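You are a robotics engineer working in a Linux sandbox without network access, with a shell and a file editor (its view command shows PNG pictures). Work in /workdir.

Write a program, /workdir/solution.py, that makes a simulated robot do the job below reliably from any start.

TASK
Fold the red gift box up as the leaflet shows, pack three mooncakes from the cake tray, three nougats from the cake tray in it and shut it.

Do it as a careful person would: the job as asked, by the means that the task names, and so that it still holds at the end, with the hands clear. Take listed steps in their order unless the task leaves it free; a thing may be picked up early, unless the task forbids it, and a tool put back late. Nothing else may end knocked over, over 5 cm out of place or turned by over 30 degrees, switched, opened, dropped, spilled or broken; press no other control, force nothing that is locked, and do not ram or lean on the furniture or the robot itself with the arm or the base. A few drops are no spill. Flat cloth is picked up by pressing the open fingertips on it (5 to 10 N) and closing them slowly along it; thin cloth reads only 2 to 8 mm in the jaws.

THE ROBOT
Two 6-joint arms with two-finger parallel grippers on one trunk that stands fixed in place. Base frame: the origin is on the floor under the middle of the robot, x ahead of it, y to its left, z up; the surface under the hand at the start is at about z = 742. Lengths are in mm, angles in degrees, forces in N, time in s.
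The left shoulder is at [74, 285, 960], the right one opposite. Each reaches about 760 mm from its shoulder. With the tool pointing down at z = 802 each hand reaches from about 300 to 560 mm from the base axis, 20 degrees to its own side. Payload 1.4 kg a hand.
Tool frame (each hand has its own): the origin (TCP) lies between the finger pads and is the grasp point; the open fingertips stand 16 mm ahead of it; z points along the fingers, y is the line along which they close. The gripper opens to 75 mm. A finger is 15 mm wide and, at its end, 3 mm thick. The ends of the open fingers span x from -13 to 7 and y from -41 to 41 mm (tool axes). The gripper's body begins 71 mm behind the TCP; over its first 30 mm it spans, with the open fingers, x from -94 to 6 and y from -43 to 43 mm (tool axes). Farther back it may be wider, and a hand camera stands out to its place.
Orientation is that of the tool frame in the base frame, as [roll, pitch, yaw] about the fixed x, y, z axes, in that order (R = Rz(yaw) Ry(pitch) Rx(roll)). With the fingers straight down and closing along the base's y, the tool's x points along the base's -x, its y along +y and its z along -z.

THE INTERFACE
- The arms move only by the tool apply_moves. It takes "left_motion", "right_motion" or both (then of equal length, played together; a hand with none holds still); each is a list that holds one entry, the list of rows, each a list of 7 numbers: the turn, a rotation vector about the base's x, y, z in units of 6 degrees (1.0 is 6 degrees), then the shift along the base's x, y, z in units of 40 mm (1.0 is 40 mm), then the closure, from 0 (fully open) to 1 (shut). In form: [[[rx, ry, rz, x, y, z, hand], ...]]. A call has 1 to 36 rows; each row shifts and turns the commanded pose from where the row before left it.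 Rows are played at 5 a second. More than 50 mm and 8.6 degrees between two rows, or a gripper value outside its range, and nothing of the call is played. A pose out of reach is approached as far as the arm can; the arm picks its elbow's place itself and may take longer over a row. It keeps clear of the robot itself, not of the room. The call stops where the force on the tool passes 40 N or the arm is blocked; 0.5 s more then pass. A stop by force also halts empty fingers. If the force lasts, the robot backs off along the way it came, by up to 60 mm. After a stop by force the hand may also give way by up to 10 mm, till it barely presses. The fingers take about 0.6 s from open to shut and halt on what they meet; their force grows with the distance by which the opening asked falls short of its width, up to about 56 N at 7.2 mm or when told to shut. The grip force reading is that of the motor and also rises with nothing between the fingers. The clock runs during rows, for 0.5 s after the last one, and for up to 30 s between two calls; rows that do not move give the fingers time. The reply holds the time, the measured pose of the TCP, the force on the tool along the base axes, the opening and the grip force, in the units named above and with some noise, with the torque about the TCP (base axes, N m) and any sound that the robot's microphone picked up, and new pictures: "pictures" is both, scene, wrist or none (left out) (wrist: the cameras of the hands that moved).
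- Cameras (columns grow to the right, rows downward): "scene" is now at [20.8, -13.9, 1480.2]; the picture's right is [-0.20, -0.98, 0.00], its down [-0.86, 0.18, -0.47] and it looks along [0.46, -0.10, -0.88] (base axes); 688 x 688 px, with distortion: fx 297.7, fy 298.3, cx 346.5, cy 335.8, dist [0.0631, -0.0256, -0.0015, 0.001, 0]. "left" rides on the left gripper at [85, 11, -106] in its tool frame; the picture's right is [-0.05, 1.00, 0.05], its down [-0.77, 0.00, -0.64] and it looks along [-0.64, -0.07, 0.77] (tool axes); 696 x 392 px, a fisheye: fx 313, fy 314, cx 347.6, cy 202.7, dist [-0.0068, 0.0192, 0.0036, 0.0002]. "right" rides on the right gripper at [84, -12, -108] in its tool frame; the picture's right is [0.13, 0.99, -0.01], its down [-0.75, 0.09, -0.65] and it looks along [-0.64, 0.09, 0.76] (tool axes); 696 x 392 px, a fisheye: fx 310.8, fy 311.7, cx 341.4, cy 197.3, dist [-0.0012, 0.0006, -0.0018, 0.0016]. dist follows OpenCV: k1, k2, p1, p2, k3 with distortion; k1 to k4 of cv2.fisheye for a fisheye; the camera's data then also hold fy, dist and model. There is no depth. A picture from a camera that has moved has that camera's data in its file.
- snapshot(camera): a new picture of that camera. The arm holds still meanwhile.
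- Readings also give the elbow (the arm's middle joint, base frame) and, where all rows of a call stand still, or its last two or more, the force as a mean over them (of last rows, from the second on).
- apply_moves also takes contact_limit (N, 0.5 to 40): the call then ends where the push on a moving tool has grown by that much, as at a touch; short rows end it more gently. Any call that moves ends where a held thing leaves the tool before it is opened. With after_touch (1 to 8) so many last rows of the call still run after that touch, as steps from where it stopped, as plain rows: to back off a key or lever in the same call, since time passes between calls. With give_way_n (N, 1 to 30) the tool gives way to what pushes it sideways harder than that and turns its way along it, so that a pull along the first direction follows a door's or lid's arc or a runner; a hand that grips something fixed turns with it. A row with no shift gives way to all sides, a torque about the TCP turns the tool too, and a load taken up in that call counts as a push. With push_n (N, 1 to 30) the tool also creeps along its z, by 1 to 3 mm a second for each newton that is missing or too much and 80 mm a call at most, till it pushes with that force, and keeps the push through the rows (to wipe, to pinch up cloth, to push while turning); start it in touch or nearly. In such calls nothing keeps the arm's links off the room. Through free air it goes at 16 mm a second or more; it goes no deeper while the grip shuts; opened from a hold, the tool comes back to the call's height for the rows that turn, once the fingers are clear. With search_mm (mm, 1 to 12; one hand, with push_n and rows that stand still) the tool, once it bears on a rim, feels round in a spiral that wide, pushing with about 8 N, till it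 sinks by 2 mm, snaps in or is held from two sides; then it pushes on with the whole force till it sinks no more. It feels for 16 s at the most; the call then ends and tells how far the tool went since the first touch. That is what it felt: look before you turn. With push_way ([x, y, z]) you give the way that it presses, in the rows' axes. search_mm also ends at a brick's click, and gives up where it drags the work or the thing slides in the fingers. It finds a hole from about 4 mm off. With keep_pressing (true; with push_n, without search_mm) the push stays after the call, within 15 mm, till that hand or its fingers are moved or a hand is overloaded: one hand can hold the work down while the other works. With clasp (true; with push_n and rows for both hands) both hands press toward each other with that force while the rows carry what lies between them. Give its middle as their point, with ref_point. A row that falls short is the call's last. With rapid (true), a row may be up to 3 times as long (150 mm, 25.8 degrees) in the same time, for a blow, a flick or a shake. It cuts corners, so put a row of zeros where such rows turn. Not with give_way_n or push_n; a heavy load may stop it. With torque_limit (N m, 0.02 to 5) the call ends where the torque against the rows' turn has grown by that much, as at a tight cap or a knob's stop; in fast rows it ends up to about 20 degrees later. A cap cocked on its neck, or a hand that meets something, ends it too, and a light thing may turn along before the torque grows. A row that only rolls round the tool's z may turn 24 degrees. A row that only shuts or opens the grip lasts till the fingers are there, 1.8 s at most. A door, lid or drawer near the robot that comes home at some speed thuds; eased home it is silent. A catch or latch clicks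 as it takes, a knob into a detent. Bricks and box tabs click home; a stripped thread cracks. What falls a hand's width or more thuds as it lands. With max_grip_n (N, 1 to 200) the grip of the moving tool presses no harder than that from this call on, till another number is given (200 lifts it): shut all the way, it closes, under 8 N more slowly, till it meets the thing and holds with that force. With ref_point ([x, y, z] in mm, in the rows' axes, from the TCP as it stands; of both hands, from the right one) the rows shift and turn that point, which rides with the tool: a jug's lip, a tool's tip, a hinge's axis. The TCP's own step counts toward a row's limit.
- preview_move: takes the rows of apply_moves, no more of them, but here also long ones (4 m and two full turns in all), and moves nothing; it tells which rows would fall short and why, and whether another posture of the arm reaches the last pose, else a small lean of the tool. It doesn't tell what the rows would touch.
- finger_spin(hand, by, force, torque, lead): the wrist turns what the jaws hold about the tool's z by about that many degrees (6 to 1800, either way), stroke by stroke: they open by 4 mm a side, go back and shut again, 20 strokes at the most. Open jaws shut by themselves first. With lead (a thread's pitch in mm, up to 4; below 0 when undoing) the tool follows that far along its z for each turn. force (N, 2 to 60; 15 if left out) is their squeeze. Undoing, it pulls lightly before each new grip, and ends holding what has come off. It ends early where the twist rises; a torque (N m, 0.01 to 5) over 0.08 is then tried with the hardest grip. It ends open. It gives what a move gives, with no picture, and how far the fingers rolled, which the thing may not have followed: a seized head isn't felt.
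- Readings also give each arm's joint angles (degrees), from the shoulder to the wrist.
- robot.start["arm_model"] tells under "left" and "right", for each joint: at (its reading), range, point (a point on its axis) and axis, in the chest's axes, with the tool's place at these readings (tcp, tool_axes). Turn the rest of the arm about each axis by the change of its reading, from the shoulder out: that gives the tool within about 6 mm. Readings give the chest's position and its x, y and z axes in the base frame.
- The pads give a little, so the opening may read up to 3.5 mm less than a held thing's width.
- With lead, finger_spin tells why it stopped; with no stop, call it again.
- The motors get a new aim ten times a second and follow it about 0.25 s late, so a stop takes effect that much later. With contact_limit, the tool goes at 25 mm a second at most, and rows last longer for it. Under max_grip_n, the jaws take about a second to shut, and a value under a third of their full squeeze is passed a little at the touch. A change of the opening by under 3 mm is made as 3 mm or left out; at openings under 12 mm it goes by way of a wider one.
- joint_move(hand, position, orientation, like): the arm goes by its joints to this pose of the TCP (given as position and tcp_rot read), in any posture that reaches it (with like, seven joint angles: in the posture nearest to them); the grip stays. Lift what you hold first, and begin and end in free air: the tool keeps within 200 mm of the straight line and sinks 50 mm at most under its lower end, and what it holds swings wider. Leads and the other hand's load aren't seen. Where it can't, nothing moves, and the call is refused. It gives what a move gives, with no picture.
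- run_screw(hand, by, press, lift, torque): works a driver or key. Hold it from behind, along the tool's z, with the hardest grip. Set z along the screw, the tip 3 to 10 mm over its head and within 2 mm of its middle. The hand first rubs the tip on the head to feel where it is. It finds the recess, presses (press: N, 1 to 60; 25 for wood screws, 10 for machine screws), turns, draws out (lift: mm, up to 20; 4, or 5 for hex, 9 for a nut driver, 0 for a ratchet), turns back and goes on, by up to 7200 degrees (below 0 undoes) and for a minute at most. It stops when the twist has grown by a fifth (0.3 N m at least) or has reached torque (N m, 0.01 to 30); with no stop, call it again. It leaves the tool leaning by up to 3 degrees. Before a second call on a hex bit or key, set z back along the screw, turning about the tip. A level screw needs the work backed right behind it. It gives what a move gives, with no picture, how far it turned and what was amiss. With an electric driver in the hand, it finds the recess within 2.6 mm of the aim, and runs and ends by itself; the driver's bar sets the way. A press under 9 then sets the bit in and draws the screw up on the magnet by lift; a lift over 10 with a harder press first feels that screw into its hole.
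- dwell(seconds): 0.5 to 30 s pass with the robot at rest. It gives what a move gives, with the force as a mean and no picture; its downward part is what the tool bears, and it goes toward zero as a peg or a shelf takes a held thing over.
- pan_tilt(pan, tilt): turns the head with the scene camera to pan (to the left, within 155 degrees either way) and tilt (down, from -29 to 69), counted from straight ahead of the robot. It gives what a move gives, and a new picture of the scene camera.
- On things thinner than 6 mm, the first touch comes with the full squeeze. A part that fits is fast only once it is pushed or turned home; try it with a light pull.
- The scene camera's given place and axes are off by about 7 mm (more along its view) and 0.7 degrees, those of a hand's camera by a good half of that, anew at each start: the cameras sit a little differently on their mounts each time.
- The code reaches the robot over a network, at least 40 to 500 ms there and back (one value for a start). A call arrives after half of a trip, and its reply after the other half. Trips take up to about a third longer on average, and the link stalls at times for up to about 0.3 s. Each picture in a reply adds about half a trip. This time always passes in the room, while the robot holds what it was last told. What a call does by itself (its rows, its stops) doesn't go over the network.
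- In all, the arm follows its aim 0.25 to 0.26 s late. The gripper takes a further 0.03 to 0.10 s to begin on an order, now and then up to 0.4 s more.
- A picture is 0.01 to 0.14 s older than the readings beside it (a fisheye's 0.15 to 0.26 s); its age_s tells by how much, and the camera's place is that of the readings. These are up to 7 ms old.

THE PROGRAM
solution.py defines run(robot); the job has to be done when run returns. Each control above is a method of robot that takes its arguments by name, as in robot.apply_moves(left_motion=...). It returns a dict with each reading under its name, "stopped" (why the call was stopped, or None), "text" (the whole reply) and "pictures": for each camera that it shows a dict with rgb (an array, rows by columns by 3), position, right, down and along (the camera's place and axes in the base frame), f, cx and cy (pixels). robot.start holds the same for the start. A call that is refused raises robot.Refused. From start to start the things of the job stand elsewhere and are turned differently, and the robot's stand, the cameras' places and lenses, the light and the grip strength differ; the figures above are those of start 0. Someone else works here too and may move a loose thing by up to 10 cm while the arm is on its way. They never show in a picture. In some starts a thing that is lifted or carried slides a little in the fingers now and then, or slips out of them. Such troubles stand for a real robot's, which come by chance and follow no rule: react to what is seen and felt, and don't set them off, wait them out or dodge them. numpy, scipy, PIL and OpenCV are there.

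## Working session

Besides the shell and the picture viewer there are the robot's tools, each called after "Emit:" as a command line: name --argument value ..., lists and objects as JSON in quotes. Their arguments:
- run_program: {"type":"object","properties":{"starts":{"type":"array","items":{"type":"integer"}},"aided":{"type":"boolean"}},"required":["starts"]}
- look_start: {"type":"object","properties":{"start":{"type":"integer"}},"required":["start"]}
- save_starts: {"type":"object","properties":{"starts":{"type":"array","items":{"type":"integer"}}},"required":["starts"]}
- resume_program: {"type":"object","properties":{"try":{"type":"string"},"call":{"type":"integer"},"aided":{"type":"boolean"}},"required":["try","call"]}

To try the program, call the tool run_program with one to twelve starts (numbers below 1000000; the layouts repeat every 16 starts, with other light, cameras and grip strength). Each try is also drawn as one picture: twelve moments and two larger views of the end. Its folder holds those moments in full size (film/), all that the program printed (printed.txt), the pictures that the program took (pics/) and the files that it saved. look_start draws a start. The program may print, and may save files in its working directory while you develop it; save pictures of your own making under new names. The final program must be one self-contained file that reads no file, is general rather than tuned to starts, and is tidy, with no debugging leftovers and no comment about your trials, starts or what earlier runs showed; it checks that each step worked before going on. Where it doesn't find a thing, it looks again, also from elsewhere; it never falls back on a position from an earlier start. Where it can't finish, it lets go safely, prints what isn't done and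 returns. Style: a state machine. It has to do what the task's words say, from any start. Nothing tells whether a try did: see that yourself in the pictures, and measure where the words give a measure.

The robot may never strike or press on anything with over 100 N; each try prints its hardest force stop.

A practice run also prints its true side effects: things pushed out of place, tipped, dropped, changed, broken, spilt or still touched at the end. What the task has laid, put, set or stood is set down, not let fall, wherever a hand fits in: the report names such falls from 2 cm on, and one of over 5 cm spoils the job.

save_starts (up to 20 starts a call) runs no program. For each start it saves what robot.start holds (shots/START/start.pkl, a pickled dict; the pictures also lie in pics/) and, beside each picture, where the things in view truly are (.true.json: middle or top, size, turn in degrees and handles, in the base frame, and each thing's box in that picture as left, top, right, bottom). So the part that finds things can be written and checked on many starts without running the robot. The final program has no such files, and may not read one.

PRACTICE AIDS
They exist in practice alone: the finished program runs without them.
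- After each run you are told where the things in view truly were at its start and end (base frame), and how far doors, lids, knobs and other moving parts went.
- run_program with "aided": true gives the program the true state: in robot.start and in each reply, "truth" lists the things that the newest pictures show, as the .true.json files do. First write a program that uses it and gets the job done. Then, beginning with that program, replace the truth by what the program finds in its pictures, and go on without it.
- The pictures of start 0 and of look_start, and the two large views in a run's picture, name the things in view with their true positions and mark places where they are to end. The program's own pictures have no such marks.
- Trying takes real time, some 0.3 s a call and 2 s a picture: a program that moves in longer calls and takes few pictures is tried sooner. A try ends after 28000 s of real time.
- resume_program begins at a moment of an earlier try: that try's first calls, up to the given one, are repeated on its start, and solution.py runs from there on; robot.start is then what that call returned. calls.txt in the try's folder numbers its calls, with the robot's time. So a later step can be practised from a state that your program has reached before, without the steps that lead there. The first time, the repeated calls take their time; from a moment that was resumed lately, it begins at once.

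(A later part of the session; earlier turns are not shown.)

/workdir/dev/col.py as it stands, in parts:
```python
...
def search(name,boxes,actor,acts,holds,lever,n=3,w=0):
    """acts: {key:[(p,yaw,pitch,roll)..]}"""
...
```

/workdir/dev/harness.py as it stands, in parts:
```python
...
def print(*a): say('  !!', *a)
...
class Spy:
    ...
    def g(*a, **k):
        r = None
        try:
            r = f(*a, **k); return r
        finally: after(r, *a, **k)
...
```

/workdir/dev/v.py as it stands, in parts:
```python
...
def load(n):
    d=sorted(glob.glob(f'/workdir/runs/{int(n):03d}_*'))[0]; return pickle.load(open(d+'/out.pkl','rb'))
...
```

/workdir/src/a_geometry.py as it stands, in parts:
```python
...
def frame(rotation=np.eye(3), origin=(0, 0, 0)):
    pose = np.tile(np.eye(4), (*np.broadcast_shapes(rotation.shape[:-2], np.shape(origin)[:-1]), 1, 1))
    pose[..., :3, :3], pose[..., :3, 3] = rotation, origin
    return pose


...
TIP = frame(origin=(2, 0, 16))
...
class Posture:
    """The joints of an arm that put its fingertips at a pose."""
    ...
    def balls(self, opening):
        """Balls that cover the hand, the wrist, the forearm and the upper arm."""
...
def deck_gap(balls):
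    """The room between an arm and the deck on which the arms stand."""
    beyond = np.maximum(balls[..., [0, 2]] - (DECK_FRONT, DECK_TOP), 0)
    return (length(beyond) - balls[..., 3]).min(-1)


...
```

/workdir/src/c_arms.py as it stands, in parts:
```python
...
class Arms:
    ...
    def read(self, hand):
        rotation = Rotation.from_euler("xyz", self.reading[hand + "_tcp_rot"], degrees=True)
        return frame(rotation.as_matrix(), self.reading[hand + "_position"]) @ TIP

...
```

```bash
cd /workdir && for k in 0 2 4 5 6 7 9 12; do echo "$k: $(grep '^   tray' runs/091_start$k/log.txt | head -5 | cut -c9- | tr '\n' ';')"; done; cat > dev/g.sh <<'E'
#!/bin/bash
# g.sh run start from to [width]
awk -v a=$3 -v b=$4 '/^#/{n=substr($1,2)+0} /^==/{match($0,/@[0-9]+/); n=substr($0,RSTART+1,RLENGTH-1)+0} n>=a&&n<=b' /workdir/runs/$(printf %03d $1)_start$2/log.txt | cut -c1-${5:-200}
E
chmod +x dev/g.sh; dev/g.sh 91 1 51 107
```

```text
0: (407,-271,11)(208,262) 0.69 e(-7,-11) mmmnnn;(404,-277,10)(212,252) 0.54 e(-10,-17) mmmnnn;(404,-277,10)(212,252) 0.54 e(-10,-17) mmmnnn;(405,-274,11)(211,257) 0.56 e(-9,-14) mmmnnn;(414,-271,12)(199,275) 0.30 e(0,-11) mmmnnn;
2: (477,-118,118)(197,255) 0.71 e(-7,-5) mmmnnn;(482,-125,119)(184,252) 0.30 e(-2,-12) mmmnnn;(482,-125,119)(184,252) 0.30 e(-2,-12) mmmnnn;(482,-125,119)(184,252) 0.30 e(-2,-12) mmmnnn;(482,-125,119)(184,252) 0.30 e(-2,-12) mmmnnn;
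4: (496,-47,86)(200,294) 0.77 e(2,-10) mmmnnn;(497,-48,87)(201,293) 0.45 e(3,-11) mmmnnn;(497,-48,87)(201,293) 0.45 e(3,-11) mmmnnn;(499,-46,88)(200,288) 0.44 e(5,-9) mmmnnn;(499,-46,88)(200,288) 0.44 e(5,-9) mmmnnn;
5: (423,-55,95)(212,265) 0.63 e(9,-5) mmmnnn;(430,-61,95)(199,277) 0.54 e(16,-11) mmmnnn;(430,-61,95)(199,277) 0.54 e(16,-11) mmmnnn;(424,-61,95)(201,263) 0.56 e(10,-11) mmmnnn;(424,-61,95)(201,263) 0.56 e(10,-11) mmmnnn;
6: (439,-156,85)(185,288) 0.48 e(2,3) mmmnnn;(439,-156,85)(185,288) 0.48 e(2,3) mmmmmmmnnn;(439,-156,85)(185,288) 0.48 e(2,3) mmmmmmmnnn;(439,-156,85)(185,288) 0.48 e(2,3) mmmmmmnnn;
7: (432,-324,127)(189,286) 0.63 e(-2,-16) mmmnnn;(424,-339,128)(180,280) 0.38 e(-10,-31) mmmnnn;(424,-339,128)(180,280) 0.38 e(-10,-31) mmmmmnnn;(424,-339,128)(180,280) 0.38 e(-10,-31) mmmmnnn;(424,-339,128)(180,280) 0.38 e(-10,-31) mmmmnnn;
9: (429,-58,96)(212,268) 0.39 e(-3,-3) mmmmnnn;(432,-69,95)(203,269) 0.43 e(-0,-14) mmmmmnnn;(432,-69,95)(203,269) 0.43 e(-0,-14) mmmmnnn;(429,-66,96)(204,268) 0.41 e(-3,-11) mmmmnnn;(429,-66,96)(204,268) 0.41 e(-3,-11) mmmmnnn;
12: (341,-249,33)(206,294) 0.52 e(2,-8) mmmnnn;(340,-252,33)(207,294) 0.64 e(1,-11) mmmnnn;(340,-252,33)(207,294) 0.64 e(1,-11) mmmmnnnnn;(340,-252,33)(207,294) 0.64 e(1,-11) mmmmnnnnn;(340,-252,33)(207,294) 0.64 e(1,-11) mmmmnnnnn;
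#51 l[77.4 -62.0 72.1] F(-3 1 1) w0 r[-141.1 -66.0 73.7] F(-2 -2 0) w39
   gl 0.99
   ways r(-66,1,12,10,40)16 l(76,-62)14
#54 l[75.4 -61.4 3.7] F(0 -0 1) w0
#55 l[75.5 -60.5 2.3] F(-5 -1 4) w0
#56 l[75.2 -60.9 1.9] F(-4 0 7) w0
#57 l[73.7 -57.0 -2.0] F(0 -2 22) w0
#58 r[-139.2 -65.7 6.6] F(-0 1 2) w39
#59 r[-141.4 -67.6 2.3] F(-1 0 3) w39
#60 r[-142.1 -66.9 1.9] F(0 4 4) w39
#61 r[-142.4 -66.8 1.4] F(2 3 8) w39
#62 l[69.5 -56.5 -3.9] F(7 -1 22) w0 r[-129.1 -67.2 8.2] F(-12 -8 -2) w40 ls=4
#63 l[69.5 -53.4 -3.8] F(6 1 22) w0 r[-52.0 -47.0 67.5] F(-1 -1 -1) w39 rgb=(417,239,745,19,0)
  !! raise sides: the fingertip slipped off the card's edge
== raise sides @63 t=137 cpu=12
#64 l[76.1 -60.1 3.2] F(-2 1 10) w22 r[-52.1 -47.7 66.9] F(0 1 0) w39 rgb=(410,241,745,18,0)
#65 l[77.0 -61.0 20.3] F(0 -0 -2) w22 r[-52.3 -47.1 85.3] F(1 1 -1) w39
#66 l[-32.6 180.4 156.0] F(2 0 0) w73 r[-141.7 -133.3 156.0] F(3 4 1) w72
   sv 1.00 (401,242,19)e(-9,1,1,1)
== recover @69 t=146 cpu=13
   slide (400,0,19)
#70 l[0.8 65.8 68.2] F(-3 0 -0) w0 r[-535.5 -727.3 254.5] F(0 3 -2) w72
   gl 0.99
   ways l(0,66)0
#72 l[2.5 66.3 3.2] F(1 0 2) w0
#73 l[2.4 67.0 1.6] F(-2 -1 3) w0
#74 l[2.2 66.8 1.2] F(-2 -0 6) w0
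#75 l[-76.2 -155.1 3.4] F(-3 6 8) w0 rgb=(408,36,745,18,0)
#76 l[-79.5 -163.2 3.5] F(1 5 14) w0 rgb=(407,28,745,18,0)
#77 l[-77.5 -162.7 22.6] F(0 -0 -2) w0
#78 l[-32.1 179.7 158.9] F(2 -1 0) w75 r[-138.9 -123.8 155.6] F(-3 -1 -1) w72
   sv 0.99 (399,30,19)e(-8,2,0,1)
#82 l[78.5 33.3 70.6] F(-4 2 -0) w0 r[-122.6 33.1 72.5] F(-2 -4 0) w72
   gl 0.99
   ways r(33,1,0,6,72)6 l(76,31)14
#85 l[77.5 29.6 6.9] F(-1 0 -0) w0
#86 l[77.4 30.1 4.7] F(-2 2 7) w0
#87 l[78.7 35.3 -0.3] F(2 -3 22) w0
#88 r[-123.6 32.2 5.7] F(0 -1 1) w72
#89 r[-125.2 32.0 2.8] F(-0 -1 1) w72
#90 r[-124.8 32.3 0.9] F(-1 -2 1) w72
#91 r[-124.9 32.4 -0.6] F(-1 -2 1) w72
#92 r[-125.0 33.4 -1.8] F(0 -0 1) w72
#93 r[-125.4 33.1 -2.9] F(0 0 1) w72
#94 r[-125.3 33.1 -3.7] F(-0 0 4) w72
#95 r[-125.1 32.6 -4.1] F(-3 -4 6) w72
#96 l[73.3 35.5 -0.9] F(4 -2 21) w0 r[-115.4 32.7 -1.1] F(-12 -10 -8) w74
#97 l[73.8 38.6 -0.7] F(8 1 20) w0 r[-97.6 37.5 33.2] F(-13 -4 3) w74 rgb=(408,33,745,18,0) ls=38
#98 l[79.8 38.2 -0.1] F(-0 -0 23) w0 r[-129.6 32.2 24.3] F(2 4 -1) w72 ls=17 rs=1
#99 l[79.8 38.2 -0.1] F(0 -1 23) w0 r[-128.7 32.6 4.5] F(0 0 2) w72
#100 l[76.9 39.0 -0.6] F(1 0 23) w0 r[-56.8 35.5 33.6] F(-2 1 3) w25 ls=134
#101 rgb=(409,33,745,18,0)
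#102 l[79.0 38.4 -0.9] F(-1 -1 24) w0 r[-96.4 32.4 63.6] F(1 -0 -1) w51 ls=79
#103 l[78.7 37.7 17.4] F(-0 -1 -1) w0 rgb=(408,34,745,18,0)
#104 l[-61.5 154.1 157.8] F(1 0 -1) w75 r[-164.1 -147.7 157.5] F(2 2 -0) w75
   sv 0.99 (399,35,18)e(-9,1,-0,0) ls=80
== raise sides @107 t=229 cpu=18
```

```bash
cd /workdir && cat > dev/pr.py <<'E'
# prise statistics
import sys,glob,re
for run in sys.argv[1:]:
  for d in sorted(glob.glob(f'/workdir/runs/{int(run):03d}_*'),key=lambda d:int(d.split('start')[1])):
    L=open(d+'/log.txt').read().split('\n')
    for i,l in enumerate(L):
        m=re.match(r'   ways (\w)\((-?\d+,-?1,-?\d+,\d+,\d+)\)',l)
        if not m: continue
        j=next(k for k in range(i,len(L)) if L[k].startswith('==')); S=L[i+1:j]
        two=[k for k,s in enumerate(S) if ' l[' in s and ' r[' in s]
        if not two: continue
        f=lambda s:(lambda q:q[1].replace('.0','')+' F'+q[2] if q else '')(re.search(' '+m[1]+r'(\[.*?\]) F(\(.*?\))',s))+''.join(' '+x for x in re.findall(r'\b((?:ls|rs|iw|wt|fw|llw|rlw|lf)=-?\d+)',s))
        r=lambda s:re.sub(r'(-?\d+\.\d)(?= )',lambda q:'%.0f'%float(q[1]),s)
        print(d.split('start')[1],S[two[0]].split()[0],m[1],m[2],'SLIP' if any('slipped' in s for s in S) else 'ok',r(' | '.join(f(S[k]) for k in [two[0]-1]+two[:2])))
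E
python dev/pr.py 91
```

```text
0 #77 l 0,1,0,6,72 SLIP [-127 1 1.8] F(-3 1 6) | [-112 1 9.6] F(-11 4 -4) ls=6 | [-15 -6 69.9] F(-0 -0 -1) ls=0
0 #96 l 0,1,0,6,72 ok [-128 1 1.3] F(-2 2 12) | [-107 -1 7.8] F(-5 0 -3) ls=4 | [-94 -1 38.1] F(-13 8 3) ls=39
0 #135 r 0,-1,12,6,72 ok [123 -4 1.4] F(4 1 9) | [111 -3 5.7] F(3 -7 0) rs=3 | [95 -3 41] F(12 -2 4) rs=45
1 #62 r -66,1,12,10,40 SLIP [-142 -67 1.4] F(2 3 8) | [-129 -67 8.2] F(-12 -8 -2) ls=4 | [-52 -47 67.5] F(-1 -1 -1)
1 #96 r 33,1,0,6,72 ok [-125 33 -4.1] F(-3 -4 6) | [-115 33 -1.1] F(-12 -10 -8) | [-98 38 33.2] F(-13 -4 3) ls=38
1 #119 l -66,1,12,6,72 SLIP [123 67 4.6] F(6 -4 6) | [110 66 11.6] F(13 1 -3) rs=7 | [79 70 45.2] F(6 1 2) rs=67
1 #225 r 0,-1,0,6,72 ok [2 -167 -1.2] F(4 1 8) | [1 -155 4.2] F(4 -9 -2) fw=1 | [1 -143 35.2] F(5 -13 3) iw=18 wt=20 fw=0
1 #251 r 0,-1,0,6,72 ok [1 -166 -1.3] F(-4 -1 6) | [0 -153 3.9] F(9 -8 1) iw=5 wt=7 | [-0 -134 34.8] F(2 -10 5) iw=22 wt=30
1 #277 r 0,-1,0,6,72 SLIP [2 -168 -1.4] F(6 2 8) | [1 -147 5.8] F(0 -9 2) iw=9 wt=20 | [-0 -111 39.6] F(1 -4 -2) iw=18 wt=37 fw=14
1 #297 r 0,-1,0,6,72 SLIP [2 -168 -0.4] F(4 2 5) | [1 -145 8.9] F(3 -6 1) iw=10 wt=22 | [1 -111 40.4] F(1 -4 -2) iw=18 wt=38 fw=15
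1 #318 r 0,-1,0,6,72 SLIP [-0 -166 -0.7] F(-2 -0 6) | [1 -140 8.4] F(-1 -7 2) iw=12 wt=27 fw=0 | [2 -109 39.4] F(9 0 -1) iw=17 wt=37 fw=17
2 #85 r -33,1,12,6,72 SLIP [-125 -37 -2.4] F(1 2 6) | [-110 -36 3.8] F(-7 1 -1) ls=4 | [-79 -30 42.2] F(-8 -5 3) ls=58
2 #247 r -66,1,12,6,72 ok  | [-119 -66 25.3] F(-1 -1 2) | [-56 -63 34.2] F(1 7 4) ls=137
2 #267 l 0,-1,-10,6,72 SLIP [124 -0 4] F(-6 -0 6) | [112 -1 9.5] F(15 3 -4) rs=5 | [59 1 45.7] F(7 0 -1) rs=98
2 #282 l 0,-1,-10,6,72 ok  | [111 0 34.2] F(-3 0 -0) | [56 2 33.8] F(-1 1 7) rs=137
2 #414 r 0,-1,0,6,72 ok [-0 -167 0.4] F(5 4 7) | [1 -155 6.2] F(-0 -10 -1) fw=1 | [1 -140 36.9] F(-1 -13 4) iw=18 wt=19 fw=0
2 #441 r 0,-1,0,10,40 SLIP [1 -184 0.3] F(-2 -2 6) | [4 -168 6] F(-2 -12 0) wt=6 | [9 -122 44.4] F(-2 -7 1) iw=16 wt=36 fw=19
3 #73 r 0,-1,0,6,72 SLIP [-126 -2 -3.1] F(-0 -1 8) | [-109 0 2.1] F(-9 -6 -2) ls=4 | [-52 5 48.4] F(2 3 -4) ls=96
3 #88 r -66,-1,0,6,72 ok  | [-113 -67 35.1] F(-3 -3 1) | [-56 -68 33.5] F(-3 -2 6) ls=136
3 #122 l -66,1,12,6,72 SLIP [124 67 2.1] F(-8 1 6) | [112 68 7.7] F(3 6 -1) rs=5 | [68 72 43.3] F(11 0 1) rs=84
3 #136 l -33,1,12,6,72 ok  | [114 34 30.3] F(6 -2 -1) | [56 37 34] F(2 3 6) rs=136
3 #286 r 0,-1,0,10,40 ok [1 -182 -0.4] F(-0 -1 7) | [1 -171 4.6] F(6 -8 -2) fw=1 | [0 -160 34.9] F(3 -14 3) iw=18 wt=19 fw=0
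3 #314 r 0,-1,0,10,40 SLIP [2 -182 0.2] F(4 1 6) | [2 -167 5.8] F(0 -9 -1) iw=6 wt=7 | [1 -126 40.6] F(-0 -5 -1) iw=20 wt=28 fw=19
5 #94 r -66,-1,-10,6,72 ok [-127 -68 0.8] F(-1 -2 10) | [-112 -68 4.7] F(-12 -5 -2) ls=1 | [-95 -68 37.6] F(-14 -9 2) ls=38
5 #131 l -33,1,12,6,72 ok [124 34 1.9] F(-3 2 7) | [113 34 7.1] F(12 2 -0) rs=4 | [98 34 40.3] F(14 1 4) rs=45
5 #236 r 0,-1,0,10,40 ok [2 -183 -0.9] F(-2 -2 5) | [2 -170 3.9] F(7 -8 -1) fw=1 | [2 -158 35.7] F(8 -11 5) iw=17 wt=21 fw=0
5 #265 r 0,-1,0,6,72 ok [3 -166 -0.8] F(-2 0 6) | [3 -152 4.5] F(-1 -10 2) iw=6 wt=8 | [2 -121 35.1] F(1 -5 1) iw=25 wt=33 fw=6
5 #289 r 0,-1,0,6,72 SLIP [1 -166 -0.6] F(2 1 6) | [1 -137 9] F(-3 -7 4) iw=15 wt=26 fw=0 | [1 -111 38.8] F(2 -4 -1) iw=21 wt=36 fw=13
6 #65 r -66,1,12,6,72 SLIP [-124 -68 3.5] F(1 2 6) | [-111 -68 8.5] F(-10 -3 -0) ls=2 | [-50 -54 53.7] F(-2 -5 -0) ls=1
6 #81 r -66,1,12,6,72 SLIP [-124 -66 3.9] F(-2 -8 5) | [-111 -66 8.8] F(-10 2 -2) ls=3 | [-79 -62 46.7] F(-8 -6 1) ls=67
6 #96 r -66,1,12,6,72 ok  | [-119 -66 26.2] F(-4 -8 1) | [-56 -64 33.1] F(0 8 6) ls=138
6 #116 l 66,1,12,6,72 SLIP [123 -65 2.6] F(-5 2 8) | [111 -66 8.6] F(6 1 -1) rs=6 | [56 -62 44.2] F(11 -1 -3) rs=100
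6 #141 l 33,-1,0,6,72 ok  | [120 -35 24.9] F(-0 0 1) | [54 -32 34.8] F(-1 1 7) rs=137
6 #266 r 0,-1,0,6,72 ok [1 -166 0.2] F(-1 -1 6) | [1 -154 5.1] F(2 -9 -1) fw=1 | [1 -139 38.2] F(-2 -14 3) iw=15 wt=18 fw=3
6 #290 r 0,-1,0,6,72 ok [0 -166 -0] F(3 2 8) | [1 -153 5.2] F(6 -5 -3) wt=4 | [1 -140 36.7] F(1 -12 3) iw=15 wt=24
6 #317 r 0,-1,0,6,72 SLIP [1 -166 0.2] F(-2 -4 6) | [2 -151 5.8] F(-5 -16 2) iw=4 wt=13 | [7 -104 43.1] F(-4 -9 2) iw=12 wt=42 fw=20
6 #340 r 0,-1,0,6,72 SLIP [0 -167 0.4] F(2 1 5) | [7 -120 14.9] F(6 4 -2) wt=32 fw=13 iw=9
7 #82 r -33,-1,-10,6,72 ok [-127 -35 0.4] F(-1 -2 7) | [-114 -38 4.4] F(-2 -2 -4) ls=1 | [-95 -38 35.6] F(-12 -8 2) ls=36
7 #132 l 0,-1,-10,6,72 SLIP [123 -1 4.8] F(-8 2 6) | [113 -2 10.3] F(15 -3 -4) rs=5 | [74 -2 56.4] F(8 2 12) rs=78
7 #147 l 0,-1,-10,6,72 ok  | [108 -0 37.5] F(8 -2 -1) | [57 3 34.5] F(3 2 7) rs=138
7 #250 r 0,-1,0,6,72 ok [0 -167 -0.8] F(4 2 9) | [2 -154 4] F(1 -10 -2) fw=1 | [2 -144 34.2] F(-1 -14 3) iw=16 wt=18 fw=0
7 #277 r 0,-1,0,6,72 ok [-0 -167 -0.8] F(0 -1 7) | [2 -153 4.9] F(6 -6 -1) iw=4 wt=5 | [3 -136 35.3] F(2 -9 5) iw=29 wt=20
7 #302 r 0,-1,0,6,72 SLIP [0 -167 -0.6] F(-1 0 6) | [4 -141 8] F(-1 -8 1) iw=26 wt=11 fw=0 | [10 -107 40] F(-4 -7 -2) iw=34 wt=20 fw=19
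8 #110 r 0,1,0,6,72 ok [-124 0 4.1] F(-1 -1 6) | [-113 0 8.6] F(-9 -0 -2) ls=2 | [-97 1 43.5] F(-12 0 2) ls=43
8 #132 l 0,-1,-10,10,40 SLIP [140 1 3.5] F(-5 1 7) | [129 -1 9.7] F(10 -0 -1) rs=6 | [73 -0 47.9] F(-1 0 -2) rs=100
8 #147 l 0,1,12,6,72 ok  | [111 1 32.9] F(4 -1 -1) | [57 2 34.6] F(2 1 8) rs=137
8 #246 r 0,-1,0,6,72 ok [1 -167 2] F(-2 -1 5) | [1 -154 7.3] F(-1 -11 1) fw=1 | [1 -139 37.3] F(3 -11 1) iw=17 wt=19 fw=0
8 #272 r 0,-1,0,6,72 SLIP [1 -166 1.8] F(2 1 6) | [2 -150 7.3] F(-3 -10 0) iw=6 wt=10 | [6 -109 40.7] F(-4 -7 -1) iw=19 fw=2 wt=55
12 #69 l 0,1,0,6,72 ok [-123 1 1.3] F(-3 0 5) | [-112 2 5.9] F(-8 5 -2) ls=3 | [-93 8 36.2] F(-11 8 2) ls=36
12 #107 r 66,-1,12,10,40 ok [141 -68 1.1] F(-5 -2 5) | [126 -68 8.1] F(4 -8 -1) rs=5 | [110 -68 41.8] F(14 -4 4) rs=46
12 #227 r 0,-1,0,6,72 ok [1 -168 1.6] F(-2 -1 6) | [-0 -154 6.4] F(-8 -10 -3) | [1 -136 40.4] F(-6 -10 4) iw=19 wt=20
12 #252 r 0,-1,0,6,72 SLIP [1 -169 1.6] F(-1 -0 6) | [0 -152 6.7] F(-12 -15 2) wt=7 | [2 -106 45.6] F(-6 -8 2) iw=36 wt=39 fw=10
15 #44 l 33,1,-10,6,72 ok [-126 35 1.1] F(-4 1 6) | [-115 35 6.6] F(-11 6 -2) ls=3 | [-98 36 39.7] F(-11 9 6) ls=42
15 #84 r 33,-1,12,6,72 SLIP [123 -35 -0.1] F(6 2 8) | [109 -34 7.7] F(11 -4 -3) rs=6 | [47 -49 43.9] F(-1 -1 -3) rs=9
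15 #103 r 33,-1,12,6,72 SLIP [122 -36 1] F(8 5 6) | [108 -35 8.1] F(2 -7 2) rs=16 | [69 -39 40.9] F(7 0 0) rs=77
15 #118 r 33,-1,12,6,72 ok  | [117 -33 29.8] F(1 1 1) | [54 -36 33.9] F(8 1 3) rs=135
15 #239 r 0,-1,0,6,72 ok [2 -170 -1] F(-2 -0 9) | [2 -154 5.4] F(-4 -7 -2) fw=1 | [4 -135 34.8] F(-13 -12 2) iw=14 wt=15 fw=2
15 #266 r 0,-1,0,6,72 ok [1 -168 -0.4] F(-1 -2 8) | [2 -153 6.6] F(-0 -4 -2) fw=2 | [3 -134 38.3] F(-10 -12 3) iw=20 wt=20 fw=0
15 #295 r 0,-1,0,6,72 SLIP [0 -168 -0.4] F(-1 -0 6) | [3 -151 7] F(-1 -5 0) iw=8 wt=8 | [10 -95 43.4] F(-6 -6 1) iw=16 wt=21 fw=31
```

```bash
cd /workdir && dev/g.sh 91 3 382 425 170 | sed 's/ l\[[^]]*\] F([^)]*) w0//' | grep -v "^   gl"
```

```text
#382 r[-74.4 -173.7 85.2] F(-3 0 -2) w63
#383 r[-73.5 -160.3 85.4] F(-4 -2 0) w63 fw=53
#384 r[-69.9 -111.1 90.5] F(-3 -2 0) w62 lfe=87 wt=28 ls=78 fw=79
#385 r[-69.7 -89.2 83.8] F(4 1 0) w62 lfe=94 iw=10 wt=34 fw=90
#386 r[-69.9 -79.3 75.4] F(-5 -6 6) w62 lfe=98 iw=23 wt=35 fw=92
#387 r[-69.5 -76.4 66.4] F(5 1 7) w62 rgb=(433,20,741,-8,0) wt=33 iw=42 ls=79
#388 r[-69.1 -76.1 60.3] F(0 -1 6) w63 wt=32 iw=53
#389 r[-69.4 -74.5 53.4] F(0 -3 13) w59 lfe=97 iw=63 fw=91 ls=80
#390 r[-69.9 -73.9 48.4] F(0 -4 12) w56 lfe=96 wt=28 iw=75 ls=81
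#391 r[-69.7 -69.6 42.0] F(-0 -2 8) w48 lfe=94 wt=34 iw=79 ls=82
#392 r[-69.8 -66.7 37.3] F(-0 -1 9) w40 lfe=93 iw=84 wt=36 ls=83
#393 r[-70.1 -68.8 34.9] F(-4 -2 3) w36 !stopped in row 1 (right hand): the held thing left the tool; the commanded pose is now the measure
#394 r[-70.7 -70.5 31.6] F(1 -0 2) w29 !stopped in row 3 (right hand): the held thing left the tool; the commanded pose is now the measured 
#395 r[-72.1 -74.4 28.6] F(-2 -2 -1) w24 !stopped in row 3 (right hand): the held thing left the tool; the commanded pose is now the measu
#396 r[-73.2 -77.9 22.7] F(1 -0 0) w15 !stopped in row 4 (right hand): the held thing left the tool; the commanded pose is now the measured
#397 r[-72.8 -79.6 22.3] F(-3 -2 -2) w13 wt=48
#398 r[-72.7 -80.7 24.0] F(-6 -2 0) w13 wt=50 ls=88
#399 r[-73.9 -80.0 26.5] F(6 2 3) w13 iw=121
#400 r[-73.8 -80.5 26.2] F(6 3 2) w11 iw=122 wt=53
#401 r[-74.8 -80.4 25.0] F(2 1 7) w10 iw=121 wt=54
#402 r[-76.1 -80.6 25.7] F(0 1 -0) w10 !stopped in row 1 (right hand): the held thing left the tool; the commanded pose is now the measured
#403 r[-76.1 -81.3 22.7] F(3 2 9) w10 rgb=(429,20,741,-8,0) lbe=90 iw=120
#404 r[-76.3 -81.6 22.0] F(-5 -2 12) w10 wt=57
#405 r[-75.8 -81.9 21.9] F(-5 -2 14) w10 wt=58
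#406 r[-75.9 -82.0 21.4] F(-5 -1 16) w10 iw=119 wt=59
#407 r[-76.4 -81.6 20.9] F(3 1 19) w10
#408 r[-76.0 -81.7 20.5] F(-2 -1 21) w10 iw=118 wt=60
#409 r[-76.1 -81.9 19.8] F(-2 -1 23) w10 iw=117 wt=62
#410 r[-76.6 -83.0 19.1] F(1 1 24) w10 iw=116 wt=64
#411 r[-76.3 -83.3 19.0] F(-4 -2 26) w9 iw=114 wt=65
#412 r[-76.7 -84.1 17.5] F(-4 -2 27) w9 iw=112 wt=67
#413 r[-76.9 -84.1 16.6] F(-0 1 27) w10 iw=111 wt=68
#414 r[-78.2 -84.8 14.6] F(-2 -1 28) w10 iw=110 wt=70
#415 r[-78.3 -84.9 14.1] F(0 2 29) w10 iw=108 wt=71
#416 r[-78.0 -85.1 13.5] F(-0 -0 31) w10 iw=107 wt=73
#417 r[-78.1 -85.2 13.0] F(-2 -2 33) w10 iw=106 wt=74
#418 iw=102 wt=78 ls=89
#419 r[-76.6 -84.9 71.0] F(4 2 -3) w30 !heard: click, click wt=80 iw=100
#420 rgb=(430,20,741,-8,0)
#421 l[-106.2 63.6 153.4] F(3 -1 -1) w75 r[-69.0 -256.3 157.3] F(1 0 -0) w75
   sv 0.93 (437,29,-6)e(7,9,1,2) fw=91 wt=33(80) iw=49(100) ls=89 lfe=89 rs=89(80) rfe=89(82)
== roll front @424 t=853 cpu=78
#425 r[-73.8 -60.2 79.9] F(1 1 1) w0 rs=89
   ways r(75,-1)18 l(0,62)26
```

```bash
cd /workdir && cat > dev/c.sh <<'E'
#!/bin/bash
# c.sh run start from to [hand] : compact log of one hand
h=${5:-r}; o=$([ $h = r ] && echo l || echo r); [ $h = b ] && o=X
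/workdir/dev/g.sh $1 $2 $3 $4 300 | sed -E "s/ $o\[[^]]*\] F\([^)]*\) w[0-9]+//; s/!stopped in row [0-9]+ \([a-z ]*\): the held thing left the tool; the commanded pose is now the measured one\.?/!HELD/; s/; the commanded pose is now the measured one//; s/(-?[0-9]+)\.[0-9]([] ])/\1\2/g; s/rgb=\(([-0-9]+,[-0-9]+),[0-9]+,([-0-9]+),0\)/B(\1,\2)/" | grep -v -E "^   gl|^#[0-9]+$"
E
chmod +x dev/c.sh; dev/c.sh 91 7 309 366; dev/c.sh 91 12 270 321
```

```text
== recover @309 t=628 cpu=61
#310 r[-74 -203 69] F(0 1 0) w0
   ways r(75,-1)18 l(-38,62)14
#319 r[-74 -183 14] F(-0 -1 -1) w0 iw=23 wt=10 fw=21
#320 r[-70 -80 46] F(-4 -9 3) w0 lfe=101 fw=93
#322 r[-75 -149 81] F(-1 0 -2) w0 lfe=94 fw=52
#323 r[-76 -173 83] F(-2 -2 1) w62
#324 r[-76 -161 83] F(-2 -3 1) w62
#325 r[-72 -110 88] F(-3 -3 1) w62 iw=25 wt=11 fw=80
#326 r[-71 -89 82] F(-4 -5 1) w62 iw=30 wt=14 fw=91
#327 r[-72 -81 74] F(-3 -8 5) w62 iw=47 wt=16
#328 r[-72 -79 67] F(2 -2 10) w62 wt=15 iw=60 ls=77
#329 r[-72 -79 59] F(4 1 10) w62 lfe=93 wt=14 iw=76 ls=78
#330 r[-72 -77 54] F(1 -4 17) w59 wt=16 iw=80 ls=79
#331 r[-73 -76 50] F(3 -4 18) w55 lfe=92 wt=15 iw=88 ls=80
#332 r[-73 -73 46] F(2 -4 21) w48 wt=17 iw=92 ls=81
#333 r[-73 -70 41] F(3 -3 19) w40 wt=20 iw=97 ls=82
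#334 r[-74 -66 36] F(1 -2 17) w35 iw=102 wt=22 ls=83
#335 r[-74 -68 34] F(2 0 21) w32 lfe=90 iw=108 fw=89
#336 r[-75 -71 32] F(4 -2 24) w26 wt=24 iw=114 fw=90 ls=84
#337 iw=121 wt=34 ls=86
#338 r[-74 -74 22] F(1 -0 12) w17 iw=124 wt=38 ls=87
#339 r[-74 -77 24] F(-1 -1 0) w13 iw=123 wt=46
#340 r[-74 -78 24] F(-0 1 -0) w13 iw=122 wt=49
#341 r[-75 -77 26] F(-1 -1 1) w13 !HELD B(384,110,-1) iw=120 wt=52 ls=88
#342 r[-74 -78 26] F(3 3 1) w12 iw=122 wt=50
#343 r[-75 -78 25] F(5 3 5) w12 wt=52
#344 r[-76 -78 24] F(2 1 6) w11 iw=121
#345 r[-76 -78 23] F(2 1 9) w11 wt=54
#346 r[-76 -78 22] F(-2 -3 10) w11
#347 r[-76 -78 22] F(4 3 14) w11 iw=120 wt=55
#348 r[-76 -78 21] F(2 1 16) w11 wt=56
#349 r[-76 -78 24] F(-1 -1 2) w11 !HELD iw=119
#350 r[-76 -79 23] F(-0 -0 6) w11 !HELD iw=115 wt=62
#351 r[-75 -80 17] F(-0 0 22) w11 iw=108 wt=69
#352 r[-75 -80 16] F(-2 -1 24) w11 wt=70
#353 r[-76 -81 15] F(-3 -2 26) w11
#354 r[-75 -81 15] F(-1 0 27) w11
#355 r[-76 -82 14] F(-2 -1 28) w11
#356 r[-77 -82 12] F(-2 -1 29) w11
#357 r[-77 -83 11] F(-2 -2 29) w11
#358 r[-77 -82 10] F(-3 -3 31) w11
#359 r[-77 -83 10] F(3 1 33) w11
#361 r[-78 -83 66] F(-5 -4 -1) w30 lfe=86 iw=71 wt=39 fw=59 ls=83
#363 r[-82 -252 155] F(2 2 1) w75 ls=81 fw=53
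   sv 0.98 (394,93,-3)e(10,-17,0,-2) fw=55(53) wt=44(39) iw=66(71) lfe=89(86) rfe=89(82)
== roll front @366 t=721 cpu=64
#270 r[23 -173 157] F(-2 -3 -1) w75
   sv 0.99 (375,127,-30)e(-2,-1,-0,1)
#274 r[55 -205 71] F(-1 -0 2) w0
   ways r(-55,1)18 l(0,62)26
#281 r[54 -192 12] F(-1 -0 2) w0 iw=15 wt=20 fw=20
#282 r[57 -78 49] F(-6 -9 4) w0 B(378,129,-31) rfe=121 fw=94 rs=79
#283 B(378,129,-30) rfe=120
#284 r[55 -150 81] F(0 1 -3) w0 rfe=87 fw=53
#285 r[54 -173 83] F(0 -0 -1) w62
#286 r[55 -160 83] F(-3 -2 0) w62
#287 r[55 -105 90] F(-3 -4 -1) w62 wt=22 fw=81
#288 r[54 -84 83] F(-4 -5 -0) w62 iw=19 wt=27 rfe=95 fw=91
#289 r[54 -76 75] F(-6 -8 4) w62 iw=34 wt=29 rfe=97 fw=92
#290 r[55 -74 66] F(-4 -6 7) w62 rfe=96 wt=28 iw=48
#291 r[54 -74 60] F(0 1 6) w62 iw=59 fw=91
#292 r[54 -73 53] F(-3 -3 11) w59 rfe=95 wt=27 iw=69 rs=80
#293 r[54 -73 48] F(-1 -2 12) w56 rfe=94 wt=24 iw=81 rs=81
#294 r[54 -70 44] F(-3 -3 13) w48 rfe=93 wt=26 iw=85 rs=82
#295 r[55 -68 40] F(-1 -2 13) w40 wt=28 iw=90
#296 r[55 -67 36] F(-3 -2 14) w35 rfe=92 wt=29 iw=94 rs=83
#297 r[56 -70 33] F(-2 -0 15) w31 rfe=90 wt=30 iw=103 fw=89 rs=84
#298 r[56 -72 31] F(-3 -1 18) w25 wt=33 iw=110 rs=85
#299 r[56 -75 30] F(-2 0 17) w19 wt=39 iw=114 rs=86
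#300 r[56 -77 30] F(-3 -4 8) w14 wt=45 iw=121 fw=90 rs=87
#301 r[56 -77 31] F(-3 -3 7) w13 wt=46 iw=122
#302 r[56 -77 32] F(-3 -2 7) w13 wt=47
#303 r[56 -78 32] F(-0 4 6) w12 wt=49
#304 r[56 -78 30] F(-4 -1 10) w11 wt=51 rs=88
#305 r[57 -78 28] F(-3 1 10) w11 iw=121 wt=53
#306 r[57 -79 30] F(0 1 1) w8 !HELD B(378,128,-30) iw=122 wt=57
#307 r[57 -80 26] F(-5 -1 22) w8 wt=58
#308 r[57 -81 26] F(-4 1 24) w8
#309 r[57 -81 26] F(-6 -0 27) w8 iw=121
#310 r[57 -81 25] F(-6 -1 29) w8
#311 r[57 -82 23] F(-6 -1 29) w8
#312 r[57 -84 22] F(-5 -0 29) w8
#313 r[57 -85 20] F(-5 1 30) w8
#314 r[57 -85 19] F(-7 -1 33) w8 wt=59
#316 r[55 -85 75] F(1 0 -4) w30 iw=72 rfe=87 wt=34 fw=54 ls=79
#317 B(377,129,-30)
#318 r[45 -245 156] F(-0 1 1) w73 lfe=87
   sv 1.00 (375,128,-30)e(-2,-1,-0,0) fw=57(54) wt=41(34) iw=60(72)
== roll front @321 t=654 cpu=71
```

```bash
cd /workdir && dev/c.sh 91 1 225 262 | grep -v -E "ways|^#(23[7-9]|24[0-9])" ; for k in 2 3 5 6 7 8 12 15; do echo "$k: $(awk '/^== tuck ears/{s=""} /^   sv|slipped|^== bend/{s=s" "$0} /^== roll/{print s; exit}' runs/091_start$k/log.txt | sed -E 's/\([-0-9,]*\)e\([-0-9,]*\)//g; s/== bend knee @([0-9]+) t=[0-9]+ cpu=[0-9]+/@\1;/g; s/!! bend knee: the fingertip slipped off the card.s edge/SLIP/g; s/ +/ /g' | cut -c1-330)"; done
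```

```text
#225 r[1 -155 4] F(4 -9 -2) w73 fw=1
#226 r[1 -143 35] F(5 -13 3) w73 iw=18 wt=20 fw=0
#227 r[0 -171 22] F(-1 0 2) w72 iw=4 wt=5
#228 r[0 -170 2] F(-0 -0 1) w72
#229 r[-0 -150 35] F(-2 -8 1) w58 B(392,29,18) iw=15 wt=18 fw=9
#231 r[1 -156 41] F(0 0 -1) w72 iw=4 wt=6 fw=0
#233 r[-137 -235 158] F(2 1 0) w75
   sv 1.00 (382,30,19)e(-10,1,-1,1) iw=6
== bend knee @236 t=481 cpu=33
#250 r[0 -166 -1] F(-4 -1 6) w72
#251 r[0 -152 3] F(9 -8 1) w73 iw=5 wt=7
#252 r[-0 -134 34] F(2 -10 5) w73 iw=22 wt=30
#253 r[1 -171 26] F(-3 -0 1) w72 iw=7 wt=15
#254 r[1 -171 6] F(-4 -2 2) w72
#255 r[-1 -133 39] F(-3 -7 1) w51 iw=20 wt=38 fw=10
#257 r[0 -151 46] F(2 0 -1) w72 iw=8 wt=18 fw=0
#259 r[-136 -235 157] F(2 1 1) w75
   sv 0.99 (381,31,19)e(-11,2,-1,1) wt=8(18) iw=12(8)
== bend knee @262 t=526 cpu=36
2:  sv 1.00 @425; SLIP @442; sv 0.59 fw=8(5) wt=17 iw=26(6)
3:  sv 0.97 @297; SLIP @315; sv 0.58 wt=18(11) iw=28(7)
5:  sv 0.98 iw=8(5) rfe=83 @247; sv 0.98 wt=8(17) iw=12(9) @276; SLIP @290; sv 0.67 wt=18 iw=28(9)
6:  sv 0.99 @277; sv 0.99 @301; SLIP @318; sv 0.99 fw=9(6) wt=8(19) iw=12(4) SLIP @340; sv 0.94 fw=1(6) wt=14(19) iw=23(4) sv 0.94 iw=21(4) sv 0.95 iw=18(4) sv 0.98 iw=15(4) sv 0.97 fw=59(56) wt=23(36) iw=36(25) lfe=88(83) rfe=89(83)
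7:  sv 0.99 rfe=84 @261; sv 0.99 wt=9 iw=13(19) @288; SLIP @303; sv 0.93 wt=15(8) iw=25(19) sv 0.98 fw=55(53) wt=44(39) iw=66(71) lfe=89(86) rfe=89(82)
8:  sv 0.86 iw=5 ls=111(80) lfe=105(-1) lbe=78(-1) @257; SLIP @273; sv 0.80 wt=14(26) iw=24(6) ls=111(80) lfe=105(-1) lbe=78(-1) sv 0.83 wt=13(25) iw=21(6) ls=111(80) lfe=106(-1) lbe=78(-1) sv 0.84 wt=24(54) iw=36(5) ls=89(80) lfe=89(-1) lbe=78(-1)
12:  sv 0.99 @238; SLIP @253; sv 0.99 wt=14(17) iw=22(14) sv 0.99 sv 1.00 fw=57(54) wt=41(34) iw=60(72)
15:  sv 0.99 @250; sv 0.98 wt=5 iw=8(5) @277; SLIP @296; sv 0.99 fw=10 iw=14(8) sv 0.94 fw=56(54) wt=32(39) iw=49(71)
```

```bash
cd /workdir && python - <<'E'
import pickle,re,numpy as np
for k,ns in ((0,(207,208,210,216,231,232)),(7,(210,211)),(8,(82,)),(9,(104,147,148)),(6,(550,341)),(5,(305,))):
    L=pickle.load(open(f'runs/091_start{k}/out2.pkl','rb'))
    for e in L:
        if e['n'] in ns:
            t=[l for l in e['r']['text'].split('\n') if l and not l.startswith(('time_s','left_','right_','chest','head pan','stops so far','left joints allow','right joints allow'))]
            print(k,e['n'],[(a[0],len(v[0])) for a,v in e['args'].items() if 'motion' in a],' '.join(t)[:330])
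E
dev/c.sh 91 0 200 208 b | cut -c1-150
```

```text
0 207 [('r', 4), ('l', 4)] right hand out of reach, approached as far as the arm can: row 4 (row 4: the arm would meet the robot's body; short by 3.0 mm and 0.0 degrees)
0 208 [('l', 5), ('r', 5)] right hand out of reach, approached as far as the arm can: row 3 (row 3: the arm would meet the robot's body; short by 3.0 mm and 0.0 degrees)
0 210 [('l', 4), ('r', 4)] right hand out of reach, approached as far as the arm can: row 1 (row 1: the arm would meet the robot's body; short by 4.0 mm and 0.0 degrees)
0 216 [('l', 4), ('r', 4)] stopped in row 3 (right hand): the arm was blocked (arm near the robot's body); the commanded pose is now the measured one
0 231 [('r', 4), ('l', 4)] right hand out of reach, approached as far as the arm can: row 4 (row 4: the arm would meet the robot's body; short by 3.0 mm and 0.0 degrees)
0 232 [('l', 5), ('r', 5)] right hand out of reach, approached as far as the arm can: row 3 (row 3: the arm would meet the robot's body; short by 3.0 mm and 0.0 degrees)
7 210 [('r', 15), ('l', 15)] right hand out of reach, approached as far as the arm can: row 14 (row 14: the arm would meet the robot's body; short by 10.0 mm and 0.0 degrees)
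7 211 [('l', 7), ('r', 7)] stopped in row 6 (right hand): the arm was blocked (hand on the robot's body); the commanded pose is now the measured one
8 82 [('l', 5)] left hand out of reach, approached as far as the arm can: row 2 (row 2: the arm would meet the robot's body; short by 17.0 mm and 0.0 degrees)
9 104 [('r', 5)] right hand out of reach, approached as far as the arm can: row 3 (row 3: the arm would meet the robot's body; short by 18.0 mm and 0.0 degrees)
9 147 [('r', 5)] right hand out of reach, approached as far as the arm can: row 2 (row 2: the arm would meet the robot's body; short by 7.0 mm and 0.0 degrees)
9 148 [('l', 4), ('r', 4)] right hand out of reach, approached as far as the arm can: row 1 (row 1: the arm would meet the robot's body; short by 5.0 mm and 0.0 degrees)
6 341 [('l', 4), ('r', 4)] stopped in row 1 (left hand): the force on the tool passed its limit at 40 N (the readings are from after the stop); the commanded pose is now the measured one
6 550 [('r', 6), ('l', 6)] right hand out of reach, approached as far as the arm can: row 1 (row 1: joint 4 at its end (1 is at the shoulder); short by 9.0 mm and 2.0 degrees)
5 305 [('r', 11), ('l', 11)] stopped in row 11 (right hand): the force on the tool passed its limit at 44 N (the readings are from after the stop); the commanded pose is now the measured one
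#202 l[-39 61 4] F(0 -0 2) w0
#203 l[-38 62 1] F(1 -1 2) w0
#204 l[-38 62 1] F(-2 0 3) w0
#205 l[-38 62 1] F(-2 1 6) w0
#206 l[-38 64 -0] F(-5 0 21) w0 rbe=83
#207 l[-38 64 -0] F(-4 1 21) w0 r[-108 -160 25] F(-1 -4 1) w0 !right hand out of reach, approached as far as the arm can: row 4 (row 4: the arm would 
  !! tuck ears: a hand fell short of its goal
== tuck ears @207 t=446 cpu=53
#208 l[-38 54 4] F(-4 -0 6) w22 r[-108 -162 25] F(-1 -1 2) w22 !right hand out of reach, approached as far as the arm can: row 3 (row 3: the arm would
  !! recover: a hand fell short of its goal
== recover @208 t=447 cpu=53
```

```bash
cd /workdir && cat dev/t.py | head -8 && cat > tmp/q.py <<'E'
exec(open('/workdir/dev/t.py').read())
np.set_printoptions(precision=0,suppress=True,linewidth=200)
for k,n,h in ((0,207,'right'),(7,210,'right'),(8,82,'left'),(9,104,'right'),(9,147,'right')):
    L=pickle.load(open(f'/workdir/runs/091_start{k}/out2.pkl','rb')); r=[e for e in L if e['n']==n][0]['r']
    T=frame(Rotation.from_euler('xyz',r[h+'_tcp_rot'],degrees=True).as_matrix(),r[h+'_position'])@TIP; P=Posture(h,T); B=P.balls(0)
    g=deck_gap(B[:,None]); 
    print(k,h,'tip',T[:3,3],'z',T[:3,2]*100,'q',P.angles,'real',np.array(r[h+'_joint angles']),'deck',g.min().round(),g.argmin(),'cam',B[15,:3],'motor',B[16,:3],'wrist',B[17,:3],'knuckle',B[19,:3],'elbow',P.points[2])
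E
python tmp/q.py; grep -A12 "^#7[4-6] " runs/091_start8/log.txt | head -14 | cut -c1-120
```

```text
# dev helpers on top of the sources
import sys,glob,pickle; sys.path.insert(0,'/workdir/dev')
for f in sorted(glob.glob('/workdir/src/*.py')): exec(compile(open(f).read(),f,'exec'))
from v import load,sheet
np.set_printoptions(precision=1,suppress=True,linewidth=170)
def rpose(r,h): return frame(Rotation.from_euler('xyz',r[h+'_tcp_rot'],degrees=True).as_matrix(),r[h+'_position'])@TIP
def views_of(r): 
    P={h:Posture(h,rpose(r,h)) for h in HANDS}
0 right tip [244.  13. 768.] z [  -3.    9. -100.] q [ 64.  33. 108.  35.  86. -62.] real [ 64.  33.   0. 108.  35.  86. -62.] deck 13.0 10 cam [298. -67. 888.] motor [251.  93. 958.] wrist [222.  34. 954.] knuckle [ 220.   29. 1028.] elbow [ 132. -151. 1180.]
7 right tip [246.  38. 794.] z [   0.    5. -100.] q [ 68.  33. 102.  42.  89. -82.] real [ 68.  33.   0. 102.  42.  89. -82.] deck -0.0 10 cam [319. -11. 920.] motor [231. 113. 980.] wrist [205.  52. 977.] knuckle [ 204.   49. 1051.] elbow [ 122. -150. 1182.]
8 left tip [236.  48. 799.] z [ 15. -25. -96.] q [ 59.  12. 132.  19.  90. -30.] real [ 59.  12.   0. 132.  19.  90. -30.] deck 27.0 11 cam [218. 163. 900.] motor [ 240.   -5. 1004.] wrist [208.  50. 985.] knuckle [ 197.   68. 1056.] elbow [  99.  235. 1218.]
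9 right tip [251. 193. 779.] z [  9.  25. -96.] q [ 71.  61.  55.  49.  90. -32.] real [ 72.  61.   0.  55.  48.  90. -32.] deck 32.0 10 cam [260.  80. 883.] motor [244. 250. 983.] wrist [224. 190. 966.] knuckle [ 218.  171. 1037.] elbow [ 139.  -63. 1090.]
9 right tip [249. 191. 783.] z [  8.  26. -96.] q [ 72.  59.  58.  47.  90. -32.] real [ 72.  59.   0.  58.  48.  90. -32.] deck 30.0 10 cam [258.  77. 886.] motor [242. 246. 988.] wrist [222. 186. 970.] knuckle [ 216.  167. 1041.] elbow [ 138.  -66. 1096.]
#74 l[-124.6 -33.2 69.7] F(0 1 1) w72 r[76.0 -31.9 70.7] F(1 0 1) w0
   gl 1.00
   ways l(-33,-1,12,6,72)13 r(76,-31)14
#77 r[75.6 -31.4 5.6] F(2 1 1) w0
#78 r[75.4 -33.6 1.3] F(-5 -4 4) w0
#79 r[75.3 -33.4 1.2] F(-4 -4 4) w0
#80 r[75.3 -33.6 0.9] F(2 1 5) w0
#81 r[74.0 -40.1 -5.3] F(0 2 22) w0
#82 l[-118.9 -28.8 51.0] F(0 -0 1) w72 !left hand out of reach, approached as far as the arm can: row 2 (row 2: the arm 
  !! raise sides: a hand fell short of its goal
== raise sides @82 t=247 cpu=74
#83 l[-118.8 -28.8 50.5] F(-0 -0 2) w72 r[81.7 -30.2 2.5] F(-3 -1 4) w22 rgb=(359,102,743,1,0)
#84 l[-118.5 -29.0 68.7] F(-0 -1 -2) w72 r[81.6 -30.0 22.1] F(8 5 -2) w22
```

```bash
cd /workdir && ls runs/091_start9/film | head -20; python - <<'E'
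import cv2,glob
im=cv2.imread('/workdir/runs/091_start9/film.png'); print(im.shape)
f=sorted(glob.glob('/workdir/runs/091_start9/film/*'))
import numpy as np
a=[cv2.imread(x) for x in f[-2:]]; print([x.shape for x in a])
cv2.imwrite('/workdir/tmp/a.png',np.hstack([cv2.resize(x,(int(x.shape[1]*420/x.shape[0]),420),interpolation=cv2.INTER_AREA) for x in a]))
E
```

```text
00_0s.png
01_12s.png
02_23s.png
03_47s.png
04_60s.png
05_84s.png
06_100s.png
07_135s.png
08_184s.png
09_218s.png
10_265s.png
11_314s.png
(1000, 1280, 3)
[(400, 640, 3), (400, 640, 3)]
```

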